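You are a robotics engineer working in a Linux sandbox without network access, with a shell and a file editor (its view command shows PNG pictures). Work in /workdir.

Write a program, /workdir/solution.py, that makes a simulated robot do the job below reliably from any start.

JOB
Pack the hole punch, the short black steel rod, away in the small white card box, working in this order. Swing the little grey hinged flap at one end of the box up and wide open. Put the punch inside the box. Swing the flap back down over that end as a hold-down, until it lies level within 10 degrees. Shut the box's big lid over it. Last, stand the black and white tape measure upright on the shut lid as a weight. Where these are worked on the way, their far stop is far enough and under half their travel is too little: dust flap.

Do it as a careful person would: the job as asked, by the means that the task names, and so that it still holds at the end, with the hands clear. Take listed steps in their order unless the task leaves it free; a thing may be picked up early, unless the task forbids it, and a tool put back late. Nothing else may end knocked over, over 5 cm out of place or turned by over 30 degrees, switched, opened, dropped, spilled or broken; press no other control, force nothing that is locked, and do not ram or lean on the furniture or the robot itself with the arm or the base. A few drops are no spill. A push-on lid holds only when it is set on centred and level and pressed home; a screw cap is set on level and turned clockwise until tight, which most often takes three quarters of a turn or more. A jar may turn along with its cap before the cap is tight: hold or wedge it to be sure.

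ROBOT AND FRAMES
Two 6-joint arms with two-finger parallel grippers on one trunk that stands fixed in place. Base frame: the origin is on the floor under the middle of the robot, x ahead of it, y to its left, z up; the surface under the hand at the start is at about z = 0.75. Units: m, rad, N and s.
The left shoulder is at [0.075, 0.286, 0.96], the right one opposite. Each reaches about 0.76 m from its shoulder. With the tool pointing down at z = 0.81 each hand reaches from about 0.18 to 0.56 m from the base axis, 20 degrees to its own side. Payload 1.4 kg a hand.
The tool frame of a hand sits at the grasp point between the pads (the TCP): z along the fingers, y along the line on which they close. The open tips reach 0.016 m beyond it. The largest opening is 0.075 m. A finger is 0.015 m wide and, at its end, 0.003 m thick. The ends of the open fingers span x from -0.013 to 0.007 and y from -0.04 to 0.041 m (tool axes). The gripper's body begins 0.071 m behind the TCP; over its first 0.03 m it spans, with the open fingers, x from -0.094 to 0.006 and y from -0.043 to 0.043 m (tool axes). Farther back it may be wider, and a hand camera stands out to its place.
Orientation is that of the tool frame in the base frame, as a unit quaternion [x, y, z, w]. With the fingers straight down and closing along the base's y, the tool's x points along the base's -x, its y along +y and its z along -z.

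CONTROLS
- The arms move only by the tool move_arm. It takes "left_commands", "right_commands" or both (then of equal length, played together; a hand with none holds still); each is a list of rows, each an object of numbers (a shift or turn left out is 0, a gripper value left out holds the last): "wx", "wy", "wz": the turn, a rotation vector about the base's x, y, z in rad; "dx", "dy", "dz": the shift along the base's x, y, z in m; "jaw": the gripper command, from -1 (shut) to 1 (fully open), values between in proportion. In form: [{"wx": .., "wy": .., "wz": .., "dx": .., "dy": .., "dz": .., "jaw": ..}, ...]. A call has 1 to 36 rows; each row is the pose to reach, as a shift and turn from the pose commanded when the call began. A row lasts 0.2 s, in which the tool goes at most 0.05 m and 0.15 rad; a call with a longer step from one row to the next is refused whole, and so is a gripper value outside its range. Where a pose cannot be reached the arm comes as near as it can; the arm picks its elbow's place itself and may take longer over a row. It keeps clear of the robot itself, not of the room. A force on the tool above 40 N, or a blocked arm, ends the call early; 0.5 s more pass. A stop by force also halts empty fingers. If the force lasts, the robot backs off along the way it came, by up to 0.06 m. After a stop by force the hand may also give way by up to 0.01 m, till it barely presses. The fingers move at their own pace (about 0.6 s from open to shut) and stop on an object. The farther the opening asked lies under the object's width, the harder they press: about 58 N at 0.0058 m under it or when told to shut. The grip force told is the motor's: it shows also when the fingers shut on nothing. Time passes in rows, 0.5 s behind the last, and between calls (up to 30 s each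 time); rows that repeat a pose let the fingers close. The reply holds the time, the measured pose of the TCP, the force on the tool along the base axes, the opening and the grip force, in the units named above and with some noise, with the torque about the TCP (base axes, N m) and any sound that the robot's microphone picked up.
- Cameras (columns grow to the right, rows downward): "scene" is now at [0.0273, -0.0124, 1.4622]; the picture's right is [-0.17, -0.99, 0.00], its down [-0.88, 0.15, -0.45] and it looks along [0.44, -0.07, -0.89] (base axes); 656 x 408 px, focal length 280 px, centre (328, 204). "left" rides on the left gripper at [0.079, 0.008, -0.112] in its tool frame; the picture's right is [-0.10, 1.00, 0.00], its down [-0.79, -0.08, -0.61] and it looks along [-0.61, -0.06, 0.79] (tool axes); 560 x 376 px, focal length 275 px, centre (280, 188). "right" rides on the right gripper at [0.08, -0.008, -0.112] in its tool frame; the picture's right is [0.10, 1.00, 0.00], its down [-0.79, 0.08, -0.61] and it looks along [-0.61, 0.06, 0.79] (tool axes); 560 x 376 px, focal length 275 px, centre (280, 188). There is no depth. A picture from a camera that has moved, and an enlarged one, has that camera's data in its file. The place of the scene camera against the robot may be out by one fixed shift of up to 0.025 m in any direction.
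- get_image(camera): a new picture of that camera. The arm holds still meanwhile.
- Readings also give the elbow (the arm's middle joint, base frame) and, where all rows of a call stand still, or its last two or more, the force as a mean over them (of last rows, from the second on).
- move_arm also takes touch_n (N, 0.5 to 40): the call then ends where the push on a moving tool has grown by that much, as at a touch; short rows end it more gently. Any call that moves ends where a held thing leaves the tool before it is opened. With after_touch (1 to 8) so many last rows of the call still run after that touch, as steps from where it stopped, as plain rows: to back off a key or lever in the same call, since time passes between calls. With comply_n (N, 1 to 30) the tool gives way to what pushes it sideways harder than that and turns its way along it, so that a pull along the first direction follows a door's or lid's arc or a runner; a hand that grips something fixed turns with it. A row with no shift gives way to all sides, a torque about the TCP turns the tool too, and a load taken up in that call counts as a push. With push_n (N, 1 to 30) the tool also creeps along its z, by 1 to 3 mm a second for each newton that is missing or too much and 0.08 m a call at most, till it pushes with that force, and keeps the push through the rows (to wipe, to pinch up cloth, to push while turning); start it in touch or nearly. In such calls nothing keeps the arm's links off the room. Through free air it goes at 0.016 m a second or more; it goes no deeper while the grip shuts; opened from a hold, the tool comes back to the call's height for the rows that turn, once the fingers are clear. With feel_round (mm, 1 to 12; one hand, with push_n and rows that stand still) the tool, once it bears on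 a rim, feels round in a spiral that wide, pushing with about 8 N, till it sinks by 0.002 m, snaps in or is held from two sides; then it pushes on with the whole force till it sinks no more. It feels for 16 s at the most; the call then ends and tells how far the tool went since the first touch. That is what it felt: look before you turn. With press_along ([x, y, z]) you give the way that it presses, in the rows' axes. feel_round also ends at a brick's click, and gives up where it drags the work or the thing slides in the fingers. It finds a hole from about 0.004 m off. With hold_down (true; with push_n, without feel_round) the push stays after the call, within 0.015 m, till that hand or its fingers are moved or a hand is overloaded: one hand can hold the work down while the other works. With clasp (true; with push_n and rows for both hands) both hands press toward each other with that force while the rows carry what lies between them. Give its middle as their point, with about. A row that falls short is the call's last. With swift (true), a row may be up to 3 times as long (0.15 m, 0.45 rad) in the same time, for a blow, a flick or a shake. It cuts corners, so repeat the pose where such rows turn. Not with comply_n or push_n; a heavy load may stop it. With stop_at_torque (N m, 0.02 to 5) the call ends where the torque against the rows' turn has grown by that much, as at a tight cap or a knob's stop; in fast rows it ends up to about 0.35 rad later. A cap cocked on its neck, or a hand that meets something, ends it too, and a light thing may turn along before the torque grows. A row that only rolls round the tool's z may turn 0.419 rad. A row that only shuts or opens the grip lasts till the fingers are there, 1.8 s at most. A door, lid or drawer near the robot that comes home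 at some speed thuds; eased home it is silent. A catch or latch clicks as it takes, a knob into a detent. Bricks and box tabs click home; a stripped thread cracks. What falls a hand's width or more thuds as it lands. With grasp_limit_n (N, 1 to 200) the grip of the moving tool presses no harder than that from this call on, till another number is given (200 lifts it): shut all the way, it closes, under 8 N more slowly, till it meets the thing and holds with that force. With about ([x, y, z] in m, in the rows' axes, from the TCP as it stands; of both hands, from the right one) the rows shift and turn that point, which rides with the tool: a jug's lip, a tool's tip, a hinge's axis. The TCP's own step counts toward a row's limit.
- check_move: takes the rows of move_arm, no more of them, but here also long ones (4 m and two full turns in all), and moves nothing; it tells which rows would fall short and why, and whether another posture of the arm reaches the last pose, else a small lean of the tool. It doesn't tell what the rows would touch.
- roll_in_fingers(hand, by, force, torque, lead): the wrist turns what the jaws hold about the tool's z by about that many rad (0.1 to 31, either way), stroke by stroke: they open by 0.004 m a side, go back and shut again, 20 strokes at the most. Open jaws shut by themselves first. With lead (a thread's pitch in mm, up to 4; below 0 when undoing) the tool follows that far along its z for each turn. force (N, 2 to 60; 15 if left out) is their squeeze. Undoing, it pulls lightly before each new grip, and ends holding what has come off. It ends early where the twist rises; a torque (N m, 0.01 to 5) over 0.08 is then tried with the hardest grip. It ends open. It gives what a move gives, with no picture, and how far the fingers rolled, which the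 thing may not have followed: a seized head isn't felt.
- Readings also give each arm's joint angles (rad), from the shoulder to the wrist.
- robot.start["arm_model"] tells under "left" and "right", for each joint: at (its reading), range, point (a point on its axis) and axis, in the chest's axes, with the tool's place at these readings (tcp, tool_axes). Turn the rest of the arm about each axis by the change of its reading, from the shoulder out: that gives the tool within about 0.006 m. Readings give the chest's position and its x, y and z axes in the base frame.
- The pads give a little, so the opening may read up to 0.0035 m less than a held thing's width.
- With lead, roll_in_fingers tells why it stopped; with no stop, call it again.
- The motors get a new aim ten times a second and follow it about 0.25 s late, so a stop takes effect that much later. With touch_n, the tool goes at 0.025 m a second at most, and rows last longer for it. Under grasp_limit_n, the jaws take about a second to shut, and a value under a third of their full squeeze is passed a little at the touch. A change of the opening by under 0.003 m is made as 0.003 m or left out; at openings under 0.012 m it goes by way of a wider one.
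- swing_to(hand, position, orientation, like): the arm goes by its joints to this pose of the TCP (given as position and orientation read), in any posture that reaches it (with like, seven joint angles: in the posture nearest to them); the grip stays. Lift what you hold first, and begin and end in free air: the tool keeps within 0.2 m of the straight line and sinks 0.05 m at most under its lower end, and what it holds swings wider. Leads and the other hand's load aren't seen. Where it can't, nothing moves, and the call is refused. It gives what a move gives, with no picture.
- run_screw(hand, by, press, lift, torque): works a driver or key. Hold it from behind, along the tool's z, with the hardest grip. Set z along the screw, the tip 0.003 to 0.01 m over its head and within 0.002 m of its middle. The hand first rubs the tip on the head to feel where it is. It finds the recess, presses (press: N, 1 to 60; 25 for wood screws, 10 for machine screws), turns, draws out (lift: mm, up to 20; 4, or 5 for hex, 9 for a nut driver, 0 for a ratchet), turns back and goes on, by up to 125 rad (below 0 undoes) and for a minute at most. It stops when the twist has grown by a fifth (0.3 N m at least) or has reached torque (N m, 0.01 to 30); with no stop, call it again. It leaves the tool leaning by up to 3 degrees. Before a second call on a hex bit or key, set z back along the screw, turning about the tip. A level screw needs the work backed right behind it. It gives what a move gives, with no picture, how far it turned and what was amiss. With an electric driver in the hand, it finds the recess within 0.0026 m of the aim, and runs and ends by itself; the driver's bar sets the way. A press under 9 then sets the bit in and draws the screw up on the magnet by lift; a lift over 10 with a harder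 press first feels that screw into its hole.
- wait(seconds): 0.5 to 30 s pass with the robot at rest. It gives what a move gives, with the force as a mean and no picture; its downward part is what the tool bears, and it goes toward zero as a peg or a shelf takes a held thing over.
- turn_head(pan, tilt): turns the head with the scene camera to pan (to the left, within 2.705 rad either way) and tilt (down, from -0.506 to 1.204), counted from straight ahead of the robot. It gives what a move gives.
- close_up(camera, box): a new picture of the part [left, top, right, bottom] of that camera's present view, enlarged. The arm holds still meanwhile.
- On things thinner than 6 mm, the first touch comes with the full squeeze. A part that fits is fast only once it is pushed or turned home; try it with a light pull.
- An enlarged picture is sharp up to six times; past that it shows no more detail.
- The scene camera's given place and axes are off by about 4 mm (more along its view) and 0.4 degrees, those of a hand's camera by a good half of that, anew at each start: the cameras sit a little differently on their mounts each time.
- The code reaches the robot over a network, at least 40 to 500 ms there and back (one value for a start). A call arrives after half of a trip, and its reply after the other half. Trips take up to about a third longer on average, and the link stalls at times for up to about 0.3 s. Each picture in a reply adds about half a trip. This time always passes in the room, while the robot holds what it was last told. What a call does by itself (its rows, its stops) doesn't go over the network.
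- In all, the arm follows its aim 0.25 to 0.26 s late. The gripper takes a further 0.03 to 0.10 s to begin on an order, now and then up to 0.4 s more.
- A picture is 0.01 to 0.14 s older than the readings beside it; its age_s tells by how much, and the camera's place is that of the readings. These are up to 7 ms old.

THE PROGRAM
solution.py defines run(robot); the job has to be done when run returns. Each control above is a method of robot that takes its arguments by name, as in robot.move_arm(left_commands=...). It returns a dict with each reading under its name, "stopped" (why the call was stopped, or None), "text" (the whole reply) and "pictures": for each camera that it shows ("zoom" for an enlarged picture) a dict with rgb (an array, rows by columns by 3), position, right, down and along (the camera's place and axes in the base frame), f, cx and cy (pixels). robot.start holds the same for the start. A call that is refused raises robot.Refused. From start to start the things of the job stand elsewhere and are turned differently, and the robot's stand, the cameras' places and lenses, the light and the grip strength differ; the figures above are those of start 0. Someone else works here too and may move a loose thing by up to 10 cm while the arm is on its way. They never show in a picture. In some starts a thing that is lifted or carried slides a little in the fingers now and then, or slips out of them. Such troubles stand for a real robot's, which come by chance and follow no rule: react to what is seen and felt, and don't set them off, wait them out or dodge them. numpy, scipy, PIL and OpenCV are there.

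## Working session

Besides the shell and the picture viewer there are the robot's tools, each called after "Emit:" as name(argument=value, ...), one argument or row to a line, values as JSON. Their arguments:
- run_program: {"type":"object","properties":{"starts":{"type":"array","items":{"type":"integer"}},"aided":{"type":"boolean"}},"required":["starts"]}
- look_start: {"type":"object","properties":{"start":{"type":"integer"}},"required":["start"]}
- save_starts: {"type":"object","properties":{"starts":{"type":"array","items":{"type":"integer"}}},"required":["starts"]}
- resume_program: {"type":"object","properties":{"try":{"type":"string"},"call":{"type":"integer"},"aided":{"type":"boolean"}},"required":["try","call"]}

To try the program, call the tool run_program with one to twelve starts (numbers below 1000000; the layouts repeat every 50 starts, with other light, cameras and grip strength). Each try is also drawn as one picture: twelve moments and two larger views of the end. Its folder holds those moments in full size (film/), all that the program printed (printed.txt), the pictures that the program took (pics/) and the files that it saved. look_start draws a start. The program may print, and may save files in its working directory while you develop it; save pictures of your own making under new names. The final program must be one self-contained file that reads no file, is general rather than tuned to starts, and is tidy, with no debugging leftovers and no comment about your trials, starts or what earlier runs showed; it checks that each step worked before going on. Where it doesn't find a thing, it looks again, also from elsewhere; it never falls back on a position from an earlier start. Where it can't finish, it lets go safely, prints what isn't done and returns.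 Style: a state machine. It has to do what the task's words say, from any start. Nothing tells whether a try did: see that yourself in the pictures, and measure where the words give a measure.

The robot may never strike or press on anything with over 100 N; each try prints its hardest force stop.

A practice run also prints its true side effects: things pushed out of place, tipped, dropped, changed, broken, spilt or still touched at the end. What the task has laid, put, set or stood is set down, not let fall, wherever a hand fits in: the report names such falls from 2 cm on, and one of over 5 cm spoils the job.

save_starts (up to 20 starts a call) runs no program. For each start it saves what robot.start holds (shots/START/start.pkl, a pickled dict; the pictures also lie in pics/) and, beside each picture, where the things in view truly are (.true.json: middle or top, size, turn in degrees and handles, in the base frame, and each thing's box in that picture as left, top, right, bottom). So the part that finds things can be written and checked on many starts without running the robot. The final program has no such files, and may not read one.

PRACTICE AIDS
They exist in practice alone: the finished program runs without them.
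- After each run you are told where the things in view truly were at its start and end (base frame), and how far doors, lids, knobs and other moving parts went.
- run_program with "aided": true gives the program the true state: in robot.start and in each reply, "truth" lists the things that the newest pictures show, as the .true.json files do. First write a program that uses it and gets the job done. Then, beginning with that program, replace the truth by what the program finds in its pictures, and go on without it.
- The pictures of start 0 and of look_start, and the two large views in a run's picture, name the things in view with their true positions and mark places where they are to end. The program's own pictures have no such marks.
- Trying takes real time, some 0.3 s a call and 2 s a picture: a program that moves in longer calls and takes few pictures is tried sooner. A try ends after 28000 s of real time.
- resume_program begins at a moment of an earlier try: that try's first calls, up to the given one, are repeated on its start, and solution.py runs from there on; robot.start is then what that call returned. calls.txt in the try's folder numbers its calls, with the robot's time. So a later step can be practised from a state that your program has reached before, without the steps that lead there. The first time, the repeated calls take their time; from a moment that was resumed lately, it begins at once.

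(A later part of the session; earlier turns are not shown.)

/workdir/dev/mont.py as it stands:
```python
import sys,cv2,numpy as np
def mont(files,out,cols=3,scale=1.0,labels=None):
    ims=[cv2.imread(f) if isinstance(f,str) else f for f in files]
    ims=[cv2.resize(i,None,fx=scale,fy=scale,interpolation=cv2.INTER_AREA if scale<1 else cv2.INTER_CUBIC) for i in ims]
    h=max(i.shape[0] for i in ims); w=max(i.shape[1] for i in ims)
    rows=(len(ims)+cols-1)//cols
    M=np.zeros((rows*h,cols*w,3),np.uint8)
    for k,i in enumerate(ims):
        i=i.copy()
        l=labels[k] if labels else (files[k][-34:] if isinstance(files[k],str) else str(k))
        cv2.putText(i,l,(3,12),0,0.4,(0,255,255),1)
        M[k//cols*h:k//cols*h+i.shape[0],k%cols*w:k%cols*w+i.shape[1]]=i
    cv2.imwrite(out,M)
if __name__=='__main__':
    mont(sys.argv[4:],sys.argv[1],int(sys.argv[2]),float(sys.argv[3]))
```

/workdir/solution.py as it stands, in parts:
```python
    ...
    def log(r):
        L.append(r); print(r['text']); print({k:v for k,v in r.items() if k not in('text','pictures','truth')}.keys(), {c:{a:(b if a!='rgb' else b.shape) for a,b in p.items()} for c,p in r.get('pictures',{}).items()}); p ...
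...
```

Emit:
run_program(
  starts=[3],
  aided=true,
)

```text
start 3: the program crashed; ended at 7 s after 11 calls; force stops 0; side effects: none; picture: runs/004_start3/film.png
truly, at the start (base frame, m): dust flap middle [0.48, -0.026, 0.812], turned to -0.0 degrees (shut -5.0, open 130.0); hole punch middle [0.382, -0.177, 0.756], turned 0.0 degrees; small white box top [0.481, 0.028, 0.753], turned -94.0 degrees; box lid middle [0.545, 0.024, 0.86], turned to 110.0 degrees (shut 0.0, open 150.0); tape measure middle [0.466, 0.428, 0.783], turned 136.0 degrees; small box middle [0.481, 0.028, 0.781], turned -94.0 degrees; wrist strap tab middle [0.55, 0.107, 0.753], turned -90.0 degrees; marking pen middle [0.313, 0.45, 0.755], turned -90.0 degrees; new wrist strap middle [0.55, -0.016, 0.752]; polish sponge middle [0.555, -0.29, 0.766]
truly, at the end (base frame, m): dust flap middle [0.48, -0.026, 0.812], turned to -0.0 degrees (shut -5.0, open 130.0); hole punch middle [0.382, -0.177, 0.756], turned 0.0 degrees; small white box top [0.481, 0.028, 0.753], turned -94.0 degrees; box lid middle [0.545, 0.024, 0.86], turned to 110.0 degrees (shut 0.0, open 150.0); tape measure middle [0.466, 0.428, 0.783], turned 136.0 degrees; small box middle [0.481, 0.028, 0.781], turned -94.0 degrees; wrist strap tab middle [0.55, 0.107, 0.753], turned -90.0 degrees; new wrist strap middle [0.55, -0.016, 0.752]; polish sponge middle [0.555, -0.29, 0.766]
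truly, parts that move: dust flap turns from -5 (shut) to 130 (open) degrees: -0 at the start, -0 to -0 on the way, -0 at the end; box lid turns from 0 (shut) to 150 (open) degrees: 110 at the start, 110 to 110 on the way, 110 at the end
ght_wrist_torque: [0.0, -0.03, 0.04]
right_finger_gap: 0.0
right_grip_force: 40.5
right_joint angles: [0.799, 0.538, 0.0, 1.056, 1.529, 1.559, 0.791]
right_elbow: [0.168, -0.1891, 1.187]
right hand out of reach, approached as far as the arm can: row 9 (row 9: joint 4 at its end (1 is at the shoulder); short by 0.03 m and 0.0 rad)
left joints allow a turn about the tool's z of: [0.524, -1.571]
right joints allow a turn about the tool's z of: [1.222, -0.175]
chest position: [-0.0001, 0.0, 0.9599]
chest axes: [[1.0, 0.0, 0.0], [0.0, 1.0, 0.0], [0.0, 0.0, 1.0]]
head pan, tilt: [0.002, 1.051]
dict_keys(['stopped', 'clock', 'left_position', 'left_orientation', 'left_force', 'left_wrist_torque', 'left_finger_gap', 'left_grip_force', 'left_joint angles', 'left_elbow', 'right_position', 'right_orientation', 'right_force', 'right_wrist_torque', 'right_finger_gap', 'right_grip_force', 'right_joint angles', 'right_elbow', 'right hand out of reach, approached as far as the arm can', "left joints allow a turn about the tool's z of", "right joints allow a turn about the tool's z of", 'chest position', 'chest axes', 'head pan, tilt']) {}

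taken
dict_keys(['stopped', 'taken']) {'left': {'position': array([0.2888, 0.1679, 1.0836]), 'right': array([ 0.1087,  0.4952, -0.862 ]), 'down': array([0.7738, 0.5023, 0.3861]), 'along': array([ 0.6241, -0.7089, -0.3286]), 'f': 275.1, 'cx': 280.0, 'cy': 188.0, 'age_s': 0.033, 'rgb': (376, 560, 3)}}

taken
dict_keys(['stopped', 'taken']) {'right': {'position': array([ 0.2176, -0.0187,  1.1121]), 'right': array([-0.1047,  0.9942,  0.023 ]), 'down': array([0.7824, 0.0681, 0.6191]), 'along': array([ 0.614 ,  0.0829, -0.785 ]), 'f': 275.1, 'cx': 280.0, 'cy': 188.0, 'age_s': 0.042, 'rgb': (376, 560, 3)}}

taken
dict_keys(['stopped', 'taken']) {'scene': {'position': array([3.3400e-02, 1.0000e-04, 1.4665e+00]), 'right': array([ 0.001, -1.   ,  0.   ]), 'down': array([-0.8681, -0.0009, -0.4964]), 'along': array([ 4.964e-01,  5.000e-04, -8.681e-01]), 'f': 271.4, 'cx': 328.0, 'cy': 204.0, 'age_s': 0.034, 'rgb': (408, 656, 3)}}

Traceback (most recent call last):
  File "solution.py", line 33, in run
    u,v=proj(r['pictures']['scene'],r['left_position'])
                                    ~^^^^^^^^^^^^^^^^^
KeyError: 'left_position'
```

```bash
cd /workdir; ls -R runs/004_start3; cat runs/004_start3/calls.txt; head -c 6500 runs/004_start3/printed.txt | grep -v dict_keys | cut -c1-400
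```

```text
runs/004_start3:
calls.txt
film
film.png
pics
printed.txt
solution.py

runs/004_start3/film:
00_0s.png
01_0s.png
02_3s.png
03_3s.png
04_3s.png
05_3s.png
06_6s.png
07_6s.png
08_6s.png
09_6s.png
10_7s.png
11_7s.png

runs/004_start3/pics:
000_left.json
000_left.png
000_right.json
000_right.png
000_scene.json
000_scene.png
003_scene.json
003_scene.png
004_zoom.json
004_zoom.png
005_zoom.json
005_zoom.png
006_zoom.json
006_zoom.png
009_left.json
009_left.png
010_right.json
010_right.png
011_scene.json
011_scene.png
1 1.6 s move_arm
2 2.9 s turn_head
3 3.0 s get_image
4 3.1 s close_up
5 3.3 s close_up
6 3.4 s close_up
7 3.6 s check_move
8 6.0 s move_arm
9 6.1 s get_image
10 6.3 s get_image
11 6.5 s get_image
['Refused', 'start']
clock: 1.6
left_position: [0.2967, 0.3165, 1.031]
left_orientation: [0.0, 1.0, -0.001, -0.003]
left_force: [-0.4, 0.1, -1.4]
left_wrist_torque: [0.03, -0.05, 0.02]
left_finger_gap: 0.0749
left_grip_force: 0.2
left_joint angles: [-0.059, 0.058, 0.0, 1.564, 1.527, 1.571, -0.059]
left_elbow: [0.095, 0.3019, 1.224]
left hand out of reach, approached as far as the arm can: row 5 (row 5: joint 4 at its end (1 is at the shoulder); short by 0.028 m and 0.0 rad)
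right_position: [0.2484, -0.2254, 1.0326]
right_orientation: [0.0, 1.0, 0.001, 0.002]
right_force: [2.6, 1.5, 2.0]
right_wrist_torque: [-0.05, -0.04, 0.0]
right_finger_gap: 0.0749
right_grip_force: 0.2
right_joint angles: [0.311, -0.091, 0.0, 1.702, 1.527, 1.571, 0.311]
right_elbow: [0.0559, -0.3012, 1.223]
right hand out of reach, approached as far as the arm can: row 5 (row 5: joint 4 at its end (1 is at the shoulder); short by 0.025 m and 0.0 rad)
left joints allow a turn about the tool's z of: [1.745, -1.745]
right joints allow a turn about the tool's z of: [0.524, -1.396]
chest position: [-0.0001, 0.0, 0.9599]
chest axes: [[1.0, 0.0, 0.0], [0.0, 1.0, 0.0], [0.0, 0.0, 1.0]]
head pan, tilt: [0.243, 0.827]

clock: 2.9
left_position: [0.2967, 0.3165, 1.031]
left_orientation: [0.0, 1.0, -0.001, -0.003]
left_force: [-0.2, 0.0, -2.5]
left_wrist_torque: [0.03, -0.03, 0.01]
left_finger_gap: 0.0749
left_grip_force: 0.1
left_joint angles: [-0.059, 0.058, 0.0, 1.564, 1.527, 1.571, -0.059]
left_elbow: [0.095, 0.3019, 1.224]
right_position: [0.2483, -0.2255, 1.0326]
right_orientation: [0.0, 1.0, 0.001, 0.002]
right_force: [3.0, 1.3, 1.0]
right_wrist_torque: [-0.08, -0.04, -0.07]
right_finger_gap: 0.0749
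right_grip_force: 0.1
right_joint angles: [0.311, -0.091, 0.0, 1.702, 1.527, 1.571, 0.311]
right_elbow: [0.0559, -0.3012, 1.223]
chest position: [-0.0001, 0.0, 0.9599]
chest axes: [[1.0, 0.0, 0.0], [0.0, 1.0, 0.0], [0.0, 0.0, 1.0]]
head pan, tilt: [0.002, 1.051]

taken

3.40 times; it has an f, cx and cy of its own

5.83 times; it has an f, cx and cy of its own

5.83 times; it has an f, cx and cy of its own

left hand would fall short: row 1 (row 1: joint 4 at its end (1 is at the shoulder); short by 0.575 m and 0.0 rad; no clear posture reaches the last pose from here)

clock: 6.0
left_position: [0.3709, 0.069, 1.0358]
left_orientation: [0.0, 0.865, -0.502, 0.011]
left_force: [0.4, 0.4, 2.6]
left_wrist_torque: [0.08, 0.03, 0.0]
left_finger_gap: 0.0749
left_grip_force: 0.0
left_joint angles: [0.241, 0.23, 0.0, 1.702, 0.78, 0.576, 0.476]
left_elbow: [0.1381, 0.281, 1.2171]
right_position: [0.2977, -0.0077, 1.0012]
right_orientation: [-0.004, 1.0, 0.011, 0.003]
right_force: [-4.2, -5.8, -3.1]
right_wrist_torque: [0.0, -0.03, 0.04]
right_finger_gap: 0.0
right_grip_force: 40.5
right_joint angles: [0.799, 0.538, 0.0, 1.056, 1.529, 1.559, 0.791]
right_elbow: [0.168, -0.1891, 1.187]
right hand out of reach, approached as far as the arm can: row 9 (row 9: joint 4 at its end (1 is at the shoulder); short by 0.03 m and 0.0 rad)
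left joints allow a turn about the tool's z of: [0.524, -1.571]
right joints allow a turn about the tool's z of: [1.222, -0.175]
chest position: [-0.0001, 0.0, 0.9599]
chest axes: [[1.0, 0.0, 0.0], [0.0, 1.0, 0.0], [0.0, 0.0, 1.0]]
head pan, tilt: [0.002, 1.051]

taken
```

View /workdir/runs/004_start3/film.png

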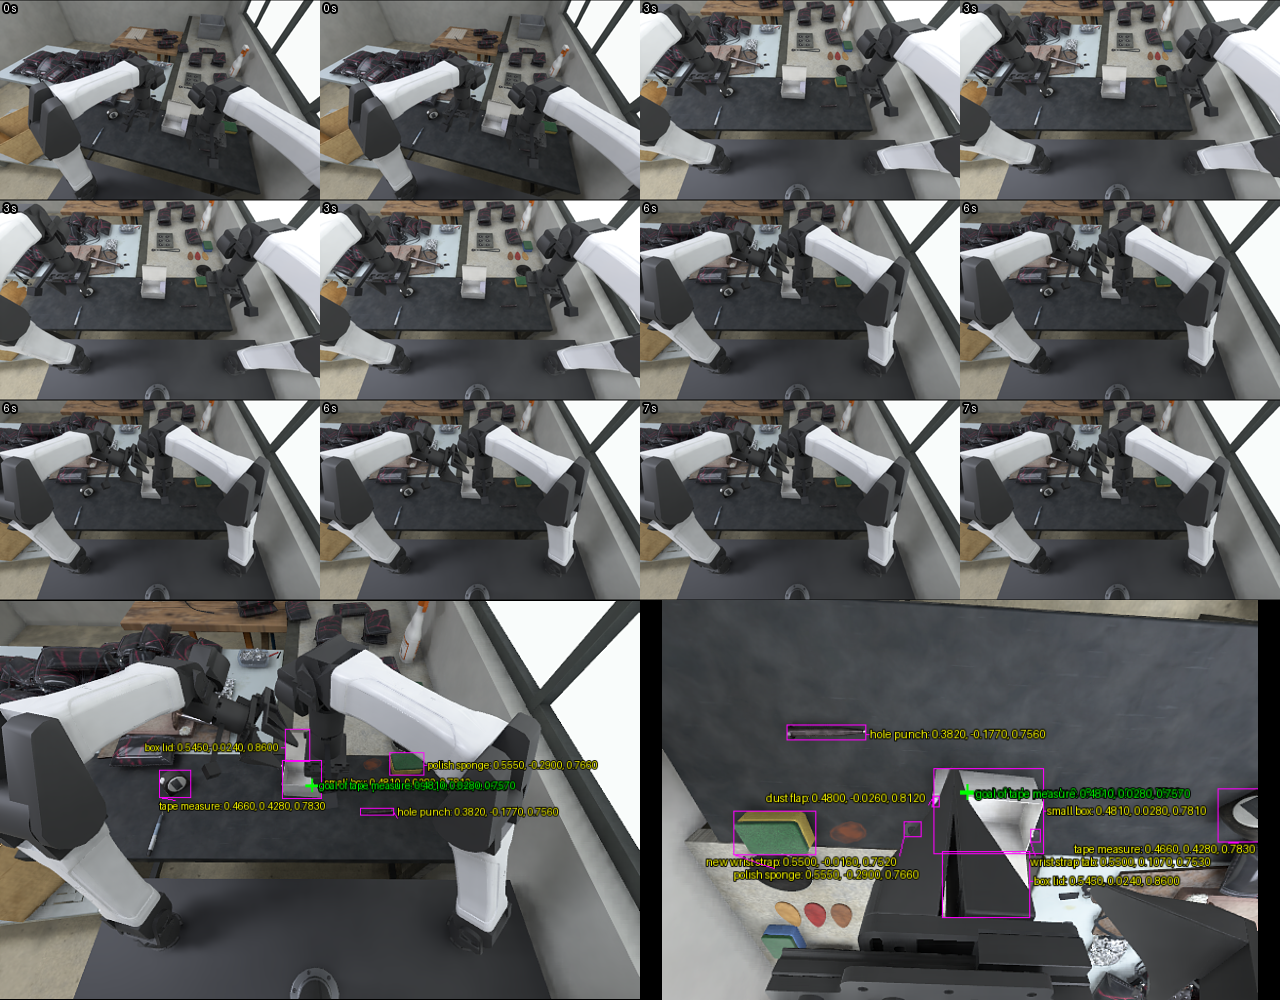

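```bash
cd /workdir; python3 dev/mont.py dev/m1.png 3 1 runs/004_start3/pics/{003_scene,004_zoom,005_zoom,006_zoom,009_left,010_right}.png; cat runs/004_start3/pics/004_zoom.json; python3 -c "
import cv2;print(cv2.imread('runs/004_start3/pics/004_zoom.png').shape)"
```

```text
{"position": [0.0334, 0.0001, 1.4665], "right": [0.001, -1.0, 0.0], "down": [-0.8681, -0.0009, -0.4964], "along": [0.4964, 0.0005, -0.8681], "f": 922.9, "cx": 362.0, "cy": 261.8, "age_s": 0.042}(408, 656, 3)
```

View /workdir/dev/m1.png

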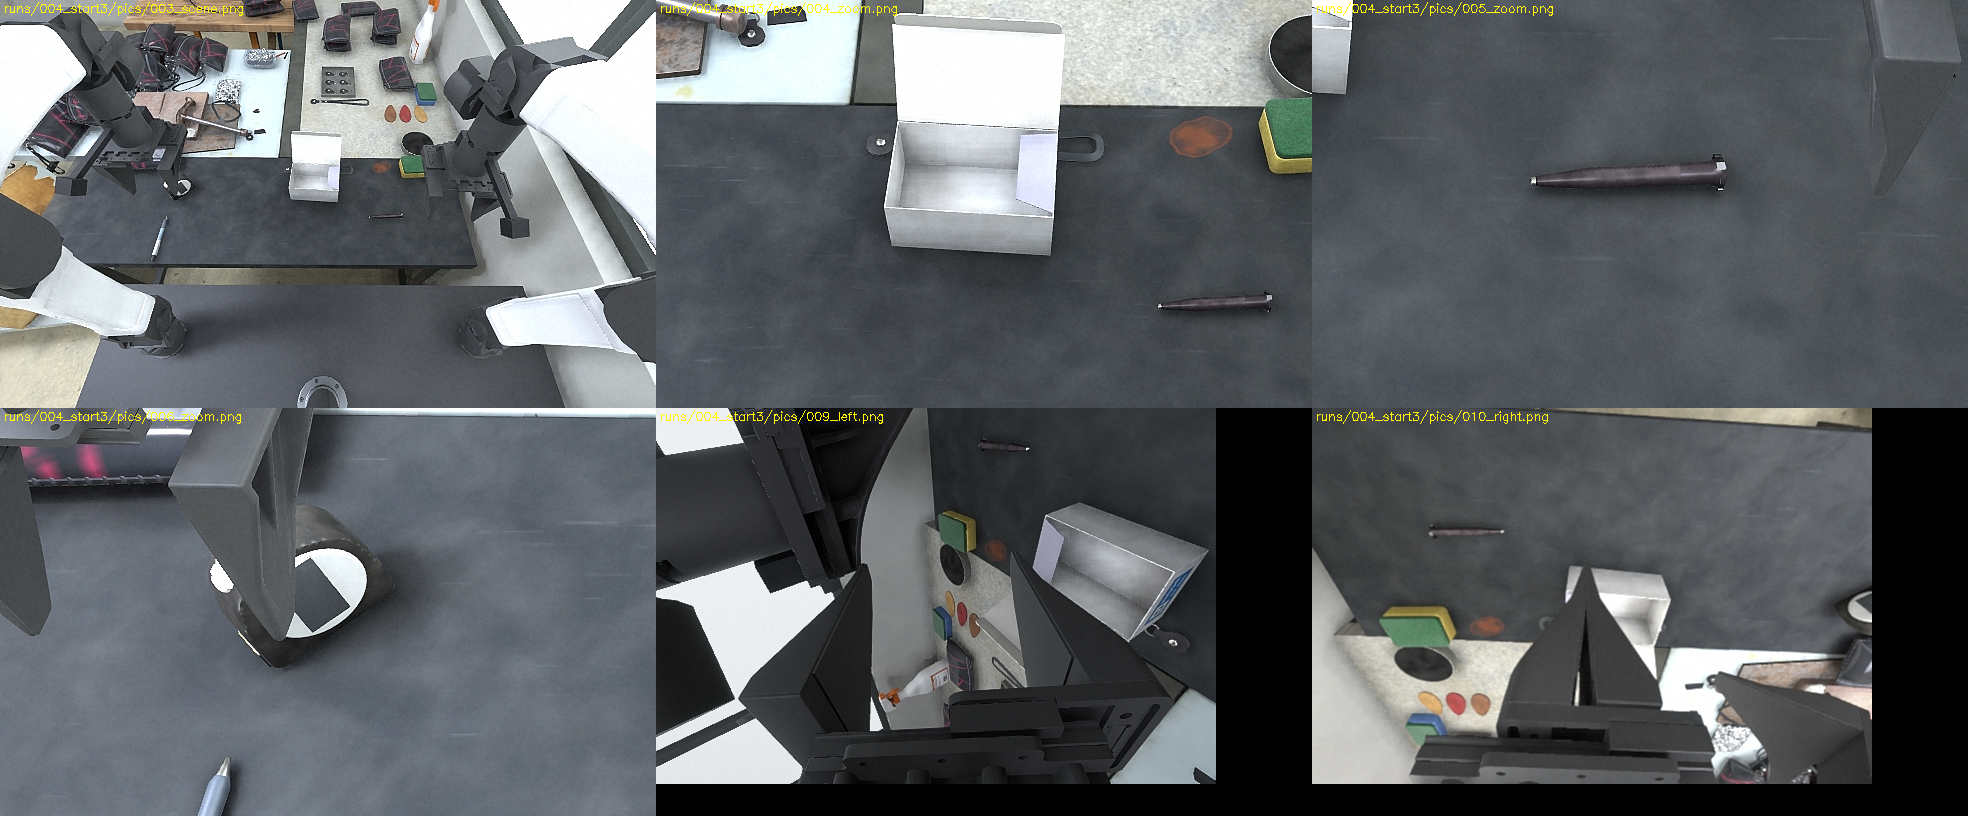

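```bash
cd /workdir; cat > dev/base0.py <<'E'
import numpy as np, pickle, cv2
from scipy.spatial.transform import Rotation as Rot
def proj(p,X):
    d=np.array(X)-p['position']; z=d@p['along']
    return np.stack([p['cx']+p['f']*(d@p['right'])/z,p['cy']+p['f']*(d@p['down'])/z],-1)
DOWN=Rot.from_matrix(np.diag([-1.,1,-1]))
class Bot:
    def __init__(s,robot):
        s.r=robot; s.last=robot.start; s.L=[('start',{},robot.start)]
        s.cmd={h:[np.array(s.last[h+'_position']),Rot.from_quat(s.last[h+'_orientation'])] for h in('left','right')}
    def call(s,name,**kw):
        r=getattr(s.r,name)(**kw)
        if 'left_position' in r: s.last=r
        s.L.append((name,kw,r))
        return r
    def pose(s,h): return np.array(s.last[h+'_position']),Rot.from_quat(s.last[h+'_orientation'])
    def move(s,h,p=None,R=None,jaw=None,v=0.04,w=0.13,hold=1,**kw):
        p0,R0=s.cmd[h]
        p=p0 if p is None else np.array(p,float); R=R0 if R is None else R
        d=p-p0; rv=(R*R0.inv()).as_rotvec()
        n=int(max(1,np.ceil(np.linalg.norm(d)/v),np.ceil(np.linalg.norm(rv)/w)))
        rows=[]
        for i in list(range(1,n+1))+[n]*hold:
            r=dict(zip(('dx','dy','dz','wx','wy','wz'),map(float,np.r_[d,rv]*i/n)))
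            if jaw is not None: r['jaw']=jaw
            rows.append(r)
        r=s.call('move_arm',**{h+'_commands':rows},**kw)
        s.cmd[h]=[p,R]
        pm,Rm=s.pose(h)
        ex={k:v for k,v in r.items() if k not in s.L[0][2] and 'allow a turn' not in k}
        print(len(s.L)-1,h,'cmd',p.round(4),'err',((pm-p)*1000).round(1),np.degrees((Rm*R.inv()).as_rotvec()).round(1),'F',r[h+'_force'],'gap',r[h+'_finger_gap'],r[h+'_grip_force'],'q',r[h+'_joint angles'],r['stopped'],ex)
        return r
    def img(s,c): return s.call('get_image',camera=c)['pictures'][c]
    def zoom(s,c,p,X,half):
        u,v=proj(p,X); H,W=p['rgb'].shape[:2]; hw=half*W/H
        u=np.clip(u,hw,W-hw); v=np.clip(v,half,H-half)
        return s.call('close_up',camera=c,box=[int(u-hw),int(v-half),int(u+hw),int(v+half)])['pictures']['zoom']
    def save(s): pickle.dump(s.L,open('log.pkl','wb'))
E
cat dev/base0.py > solution.py; cat >> solution.py <<'E'
def run(robot):
    b=Bot(robot)
    Z=lambda a:Rot.from_euler('z',a,degrees=True)
    X=lambda a:Rot.from_euler('x',a,degrees=True)
    Y=lambda a:Rot.from_euler('y',a,degrees=True)
    try:
        b.move('left',[0.25,0.45,1.0],DOWN)
        b.call('turn_head',pan=0,tilt=1.05)
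        # gripper square to the head camera's view
        P=np.array([0.30,0.03,1.05])
        p=b.img('scene'); view=P-p['position']; view/=np.linalg.norm(view)
        z=np.array([0,1.,0]); z-=view*(z@view); z/=np.linalg.norm(z)
        x=-view; R1=Rot.from_matrix(np.c_[x,np.cross(z,x),z])
        for y in (view,-view):
            R=Rot.from_matrix(np.c_[np.cross(y,z),y,z])
            try:
                r=b.call('swing_to',hand='right',position=P.tolist(),orientation=R.as_quat().tolist()); print(r['text'])
            except robot.Refused as e:
                print('refused',e); continue
            b.cmd['right']=[P,R]
            b.move('right',jaw=-1,hold=4)
            b.zoom('scene',p,P-z*0.07,60)
            b.move('right',jaw=1,hold=4)
            b.zoom('scene',p,P-z*0.07,60)
        for x in (view,-view):
            R=Rot.from_matrix(np.c_[x,np.cross(z,x),z])
            try:
                r=b.call('swing_to',hand='right',position=P.tolist(),orientation=R.as_quat().tolist()); print(r['text'])
            except robot.Refused as e:
                print('refused',e); continue
            b.cmd['right']=[P,R]
            b.move('right',jaw=-1,hold=4)
            b.zoom('scene',p,P-z*0.07,60)
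            b.move('right',jaw=1,hold=4)
            b.zoom('scene',p,P-z*0.07,60)
    finally: b.save()
E
```

```text
(no output)
```

Emit:
run_program(
  starts=[3],
  aided=true,
)

```text
start 3: the program ran to its end; ended at 16 s after 15 calls; force stops 0; side effects: none; picture: runs/005_start3/film.png
truly, at the start (base frame, m): dust flap middle [0.48, -0.026, 0.812], turned to -0.0 degrees (shut -5.0, open 130.0); hole punch middle [0.382, -0.177, 0.756], turned 0.0 degrees; small white box top [0.481, 0.028, 0.753], turned -94.0 degrees; box lid middle [0.545, 0.024, 0.86], turned to 110.0 degrees (shut 0.0, open 150.0); tape measure middle [0.466, 0.428, 0.783], turned 136.0 degrees; small box middle [0.481, 0.028, 0.781], turned -94.0 degrees; wrist strap tab middle [0.55, 0.107, 0.753], turned -90.0 degrees; marking pen middle [0.313, 0.45, 0.755], turned -90.0 degrees; new wrist strap middle [0.55, -0.016, 0.752]; polish sponge middle [0.555, -0.29, 0.766]
truly, at the end (base frame, m): dust flap middle [0.48, -0.026, 0.812], turned to -0.0 degrees (shut -5.0, open 130.0); hole punch middle [0.382, -0.177, 0.756], turned 0.0 degrees; small white box top [0.481, 0.028, 0.753], turned -94.0 degrees; box lid middle [0.545, 0.024, 0.86], turned to 110.0 degrees (shut 0.0, open 150.0); tape measure middle [0.466, 0.428, 0.783], turned 136.0 degrees; small box middle [0.481, 0.028, 0.781], turned -94.0 degrees; marking pen middle [0.313, 0.45, 0.755], turned -90.0 degrees; new wrist strap middle [0.55, -0.016, 0.752]; wrist strap tab middle [0.55, 0.107, 0.753], turned -90.0 degrees; strapless pouch middle [0.588, 0.558, 0.776], turned -87.0 degrees; pouch mouth middle [0.595, 0.558, 0.793], turned to -0.0 degrees (shut 0.0, open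 26.0)
truly, parts that move: dust flap turns from -5 (shut) to 130 (open) degrees: -0 at the start, -0 to -0 on the way, -0 at the end; box lid turns from 0 (shut) to 150 (open) degrees: 110 at the start, 110 to 110 on the way, 110 at the end; pouch mouth turns from 0 (shut) to 26 (open) degrees: -0 at the start, -0 to -0 on the way, -0 at the end
ition: [0.2483, 0.4489, 1.0004]
left_orientation: [-0.001, 1.0, 0.002, -0.003]
left_force: [-1.7, -2.4, -2.2]
left_wrist_torque: [0.03, 0.01, 0.05]
left_finger_gap: 0.0749
left_grip_force: 0.1
left_joint angles: [-0.567, 0.019, 0.0, 1.726, 1.4, 1.576, -0.565]
left_elbow: [0.081, 0.3129, 1.224]
right_position: [0.3014, 0.032, 1.0481]
right_orientation: [-0.205, 0.661, 0.696, 0.192]
right_force: [3.1, 4.2, -0.2]
right_wrist_torque: [0.0, 0.03, -0.06]
right_finger_gap: 0.0749
right_grip_force: 0.1
right_joint angles: [0.529, 0.162, 0.0, 2.351, -1.031, 0.499, 1.08]
right_elbow: [0.114, -0.2679, 1.2209]
chest position: [-0.0001, 0.0, 0.9599]
chest axes: [[1.0, 0.0, 0.0], [0.0, 1.0, 0.0], [0.0, 0.0, 1.0]]
head pan, tilt: [0.0, 1.049]
5 right cmd [0.3  0.03 1.05] err [ 0.7  1.3 -0.3] [ 0.2 -0.3 -0.1] F [0.8, 2.1, 1.1] gap 0.0 40.3 q [0.529, 0.162, 0.0, 2.358, -1.061, 0.499, 1.094] None {'left_mean force': [-1.7, -1.63, -1.27], 'right_mean force': [1.33, 1.48, 0.28]}
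7 right cmd [0.3  0.03 1.05] err [ 0.3  1.4 -0.2] [ 0.1 -0.1  0. ] F [0.9, 1.3, -1.1] gap 0.0749 0.0 q [0.529, 0.162, 0.0, 2.358, -1.061, 0.499, 1.098] None {'left_mean force': [-1.63, -1.52, -1.48], 'right_mean force': [1.62, 1.53, -0.35]}
clock: 11.8
left_position: [0.2485, 0.449, 1.0005]
left_orientation: [-0.001, 1.0, 0.002, -0.003]
left_force: [-1.4, -1.3, -0.9]
left_wrist_torque: [0.02, 0.09, 0.01]
left_finger_gap: 0.0749
left_grip_force: 0.1
left_joint angles: [-0.567, 0.019, 0.0, 1.724, 1.4, 1.576, -0.565]
left_elbow: [0.0809, 0.3141, 1.224]
right_position: [0.3025, 0.0303, 1.0502]
right_orientation: [-0.608, 0.322, 0.36, 0.63]
right_force: [5.4, 2.0, -2.3]
right_wrist_torque: [0.03, -0.03, 0.07]
right_finger_gap: 0.0749
right_grip_force: 0.1
right_joint angles: [0.625, -0.072, 0.0, 2.527, -0.977, 0.597, -0.489]
right_elbow: [0.061, -0.2989, 1.223]
chest position: [-0.0001, 0.0, 0.9599]
chest axes: [[1.0, 0.0, 0.0], [0.0, 1.0, 0.0], [0.0, 0.0, 1.0]]
head pan, tilt: [0.0, 1.049]
10 right cmd [0.3  0.03 1.05] err [2.  0.2 0. ] [ 0.   0.2 -0.1] F [1.6, -0.2, 0.5] gap 0.0 45.2 q [0.627, -0.073, 0.0, 2.529, -0.977, 0.597, -0.49] None {'left_mean force': [-1.71, -1.69, -1.42], 'right_mean force': [2.38, 0.88, -0.48]}
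12 right cmd [0.3  0.03 1.05] err [ 1.6  0.5 -0.5] [ 0.   0.2 -0.1] F [3.1, 0.6, 0.2] gap 0.0749 0.0 q [0.627, -0.073, 0.0, 2.531, -0.977, 0.597, -0.49] None {'left_mean force': [-1.55, -1.56, -0.99], 'right_mean force': [2.83, 0.84, -0.43]}
refused it found no way there; nothing moved
```

```bash
cd /workdir; cat > dev/grip.py <<'E'
import sys; sys.path.insert(0,'dev')
from base0 import *
from mont import mont
L=pickle.load(open('runs/005_start3/log.pkl','rb'))
ims=[];k=0
for n,kw,r in L:
    if 'right_position' in r: last=r
    if n=='close_up':
        p=r['pictures']['zoom']; im=cv2.resize(p['rgb'][...,::-1],None,fx=1.5,fy=1.5,interpolation=cv2.INTER_CUBIC)
        im=(255*(im/255.)**0.6).astype(np.uint8)
        P=np.array(last['right_position']);R=Rot.from_quat(last['right_orientation'])
        ax=0 if k<2 else 1
        for a in np.arange(-0.1,0.101,0.02):
            for z in np.arange(-0.2,0.021,0.02):
                t=np.zeros(3);t[ax]=a;t[2]=z
                u=proj(p,P+R.apply(t))*1.5
                cv2.circle(im,tuple(map(int,u)),3 if abs(a)+abs(z)<1e-6 else 1,(0,0,255) if abs(a)<1e-6 or abs(z)<1e-6 else (0,255,0),-1)
        ims.append(im);k+=1
mont(ims,'dev/m1.png',2)
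E
python3 dev/grip.py
```

```text
(no output)
```

View /workdir/dev/m1.png

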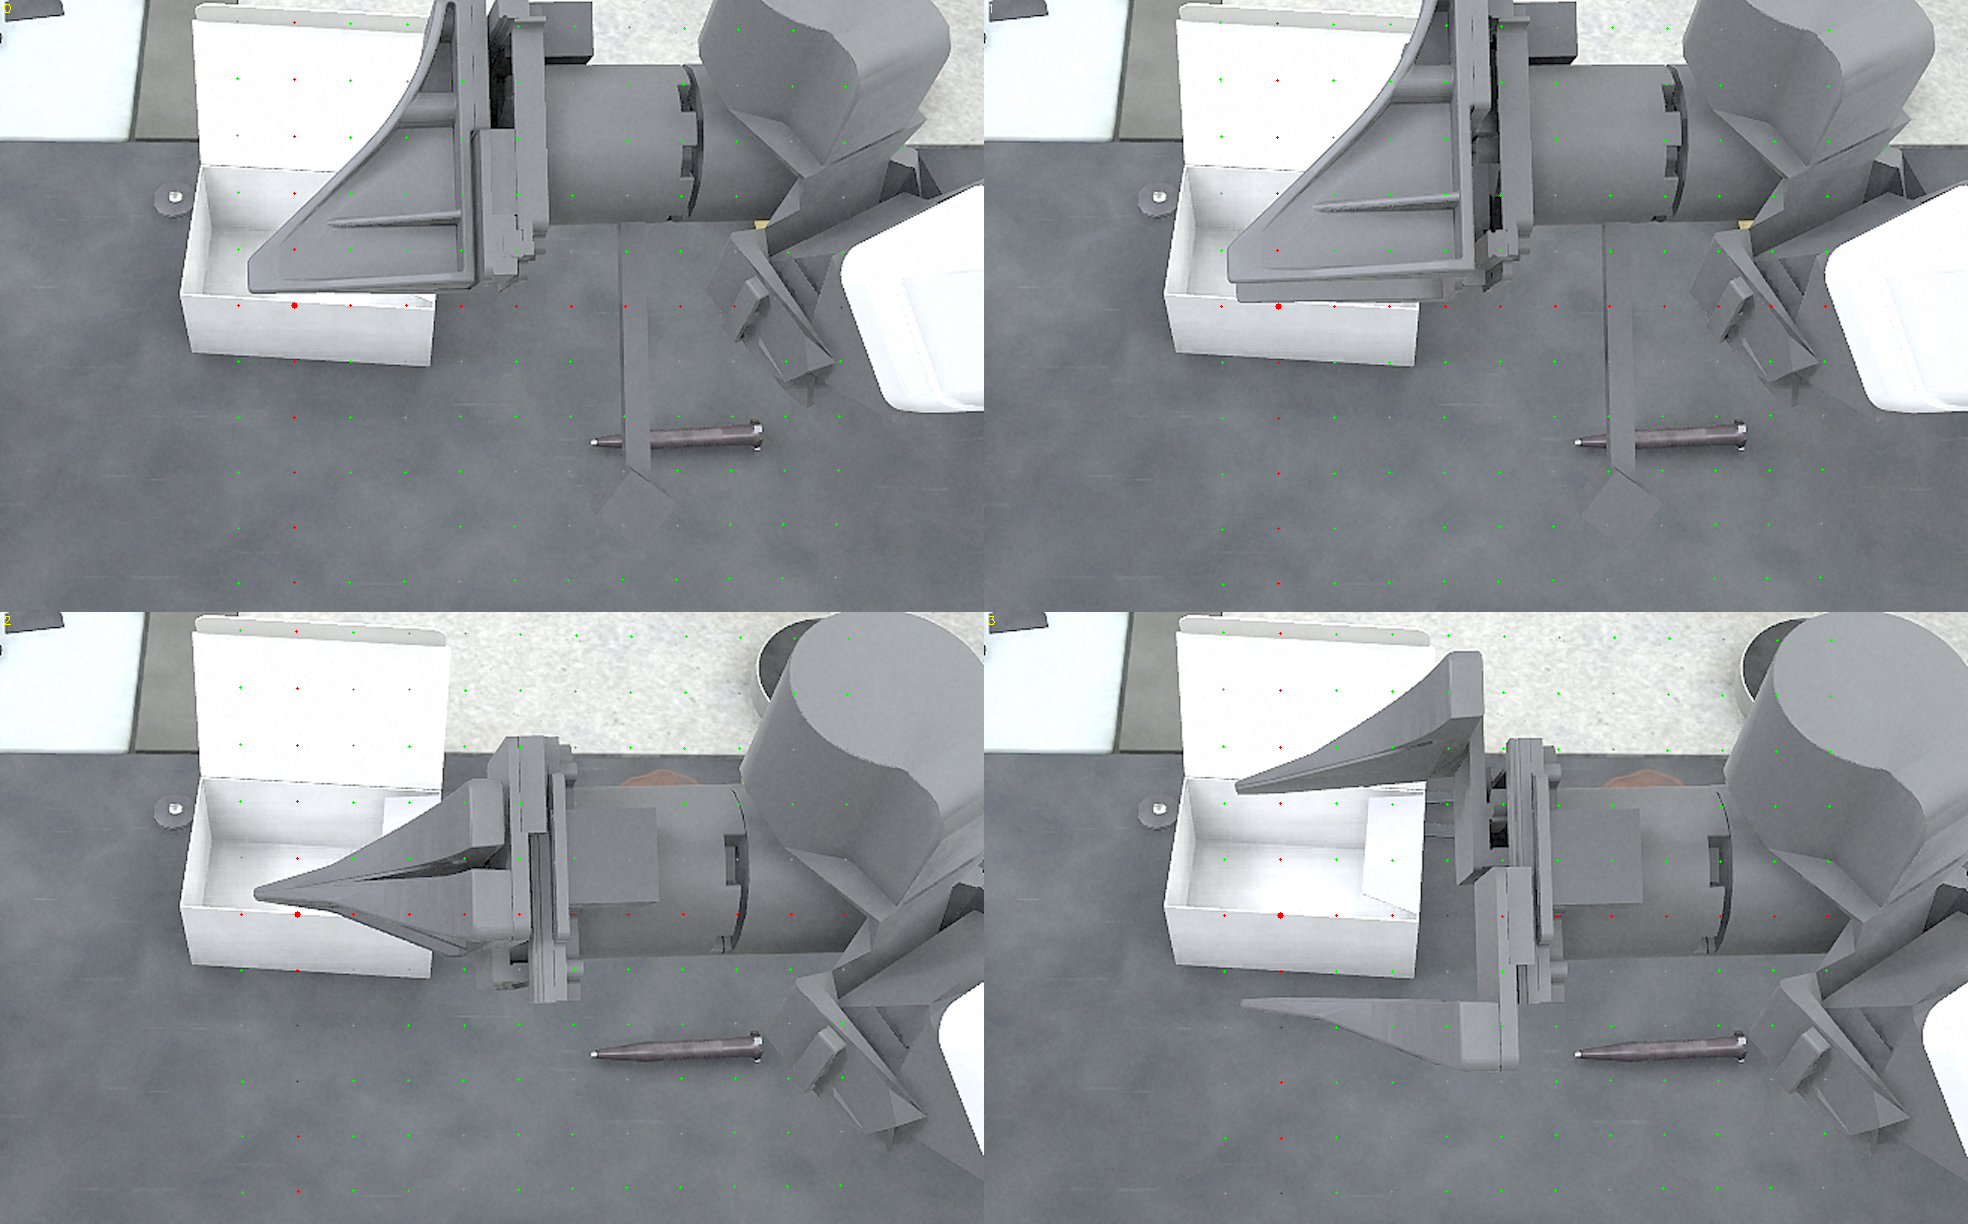

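```bash
cd /workdir; cat dev/base0.py > solution.py; cat >> solution.py <<'E'
def run(robot):
    b=Bot(robot)
    Z=lambda a:Rot.from_euler('z',a,degrees=True)
    X=lambda a:Rot.from_euler('x',a,degrees=True)
    Y=lambda a:Rot.from_euler('y',a,degrees=True)
    T={t['name']:t for t in robot.start['truth']}
    try:
        b.move('left',[0.2,0.52,1.0],Z(50)*DOWN)
        b.move('right',[0.22,-0.42,1.0],Z(-30)*DOWN)
        b.call('turn_head',pan=0,tilt=1.05)
        p=b.img('scene')
        T.update({t['name']:t for t in b.L[-1][2]['truth']})
        c=np.array(T['small box']['centre'])
        b.zoom('scene',p,c+[0.02,0,0.02],50)
        b.zoom('scene',p,T['hole punch']['centre'],34)
        b.zoom('scene',p,T['tape measure']['centre'],34)
        b.zoom('scene',p,[0.4,-0.2,0.75],80)
        b.zoom('scene',p,[0.4,0.25,0.75],80)
        t=np.array(T['tape measure']['centre'])
        b.move('left',[t[0]-0.06,t[1],0.95],Y(-50)*DOWN)
        b.move('left',[t[0]-0.08,t[1],0.84],Y(-50)*DOWN); b.img('left')
        b.move('left',[t[0]-0.06,t[1],0.87],Y(-20)*DOWN); b.img('left')
        b.move('left',[t[0],t[1],0.88],DOWN); b.img('left')
        b.move('left',[t[0],t[1],0.97],DOWN)
        b.move('left',[c[0]-0.03,c[1],0.97],DOWN); b.img('left')
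        b.move('left',[c[0]-0.07,c[1],0.88],Y(-20)*DOWN); b.img('left')
        b.move('left',[c[0]-0.03,c[1]+0.1,0.88],Z(-70)*Y(-20)*DOWN); b.img('left')
    finally: b.save()
E
```

```text
(no output)
```

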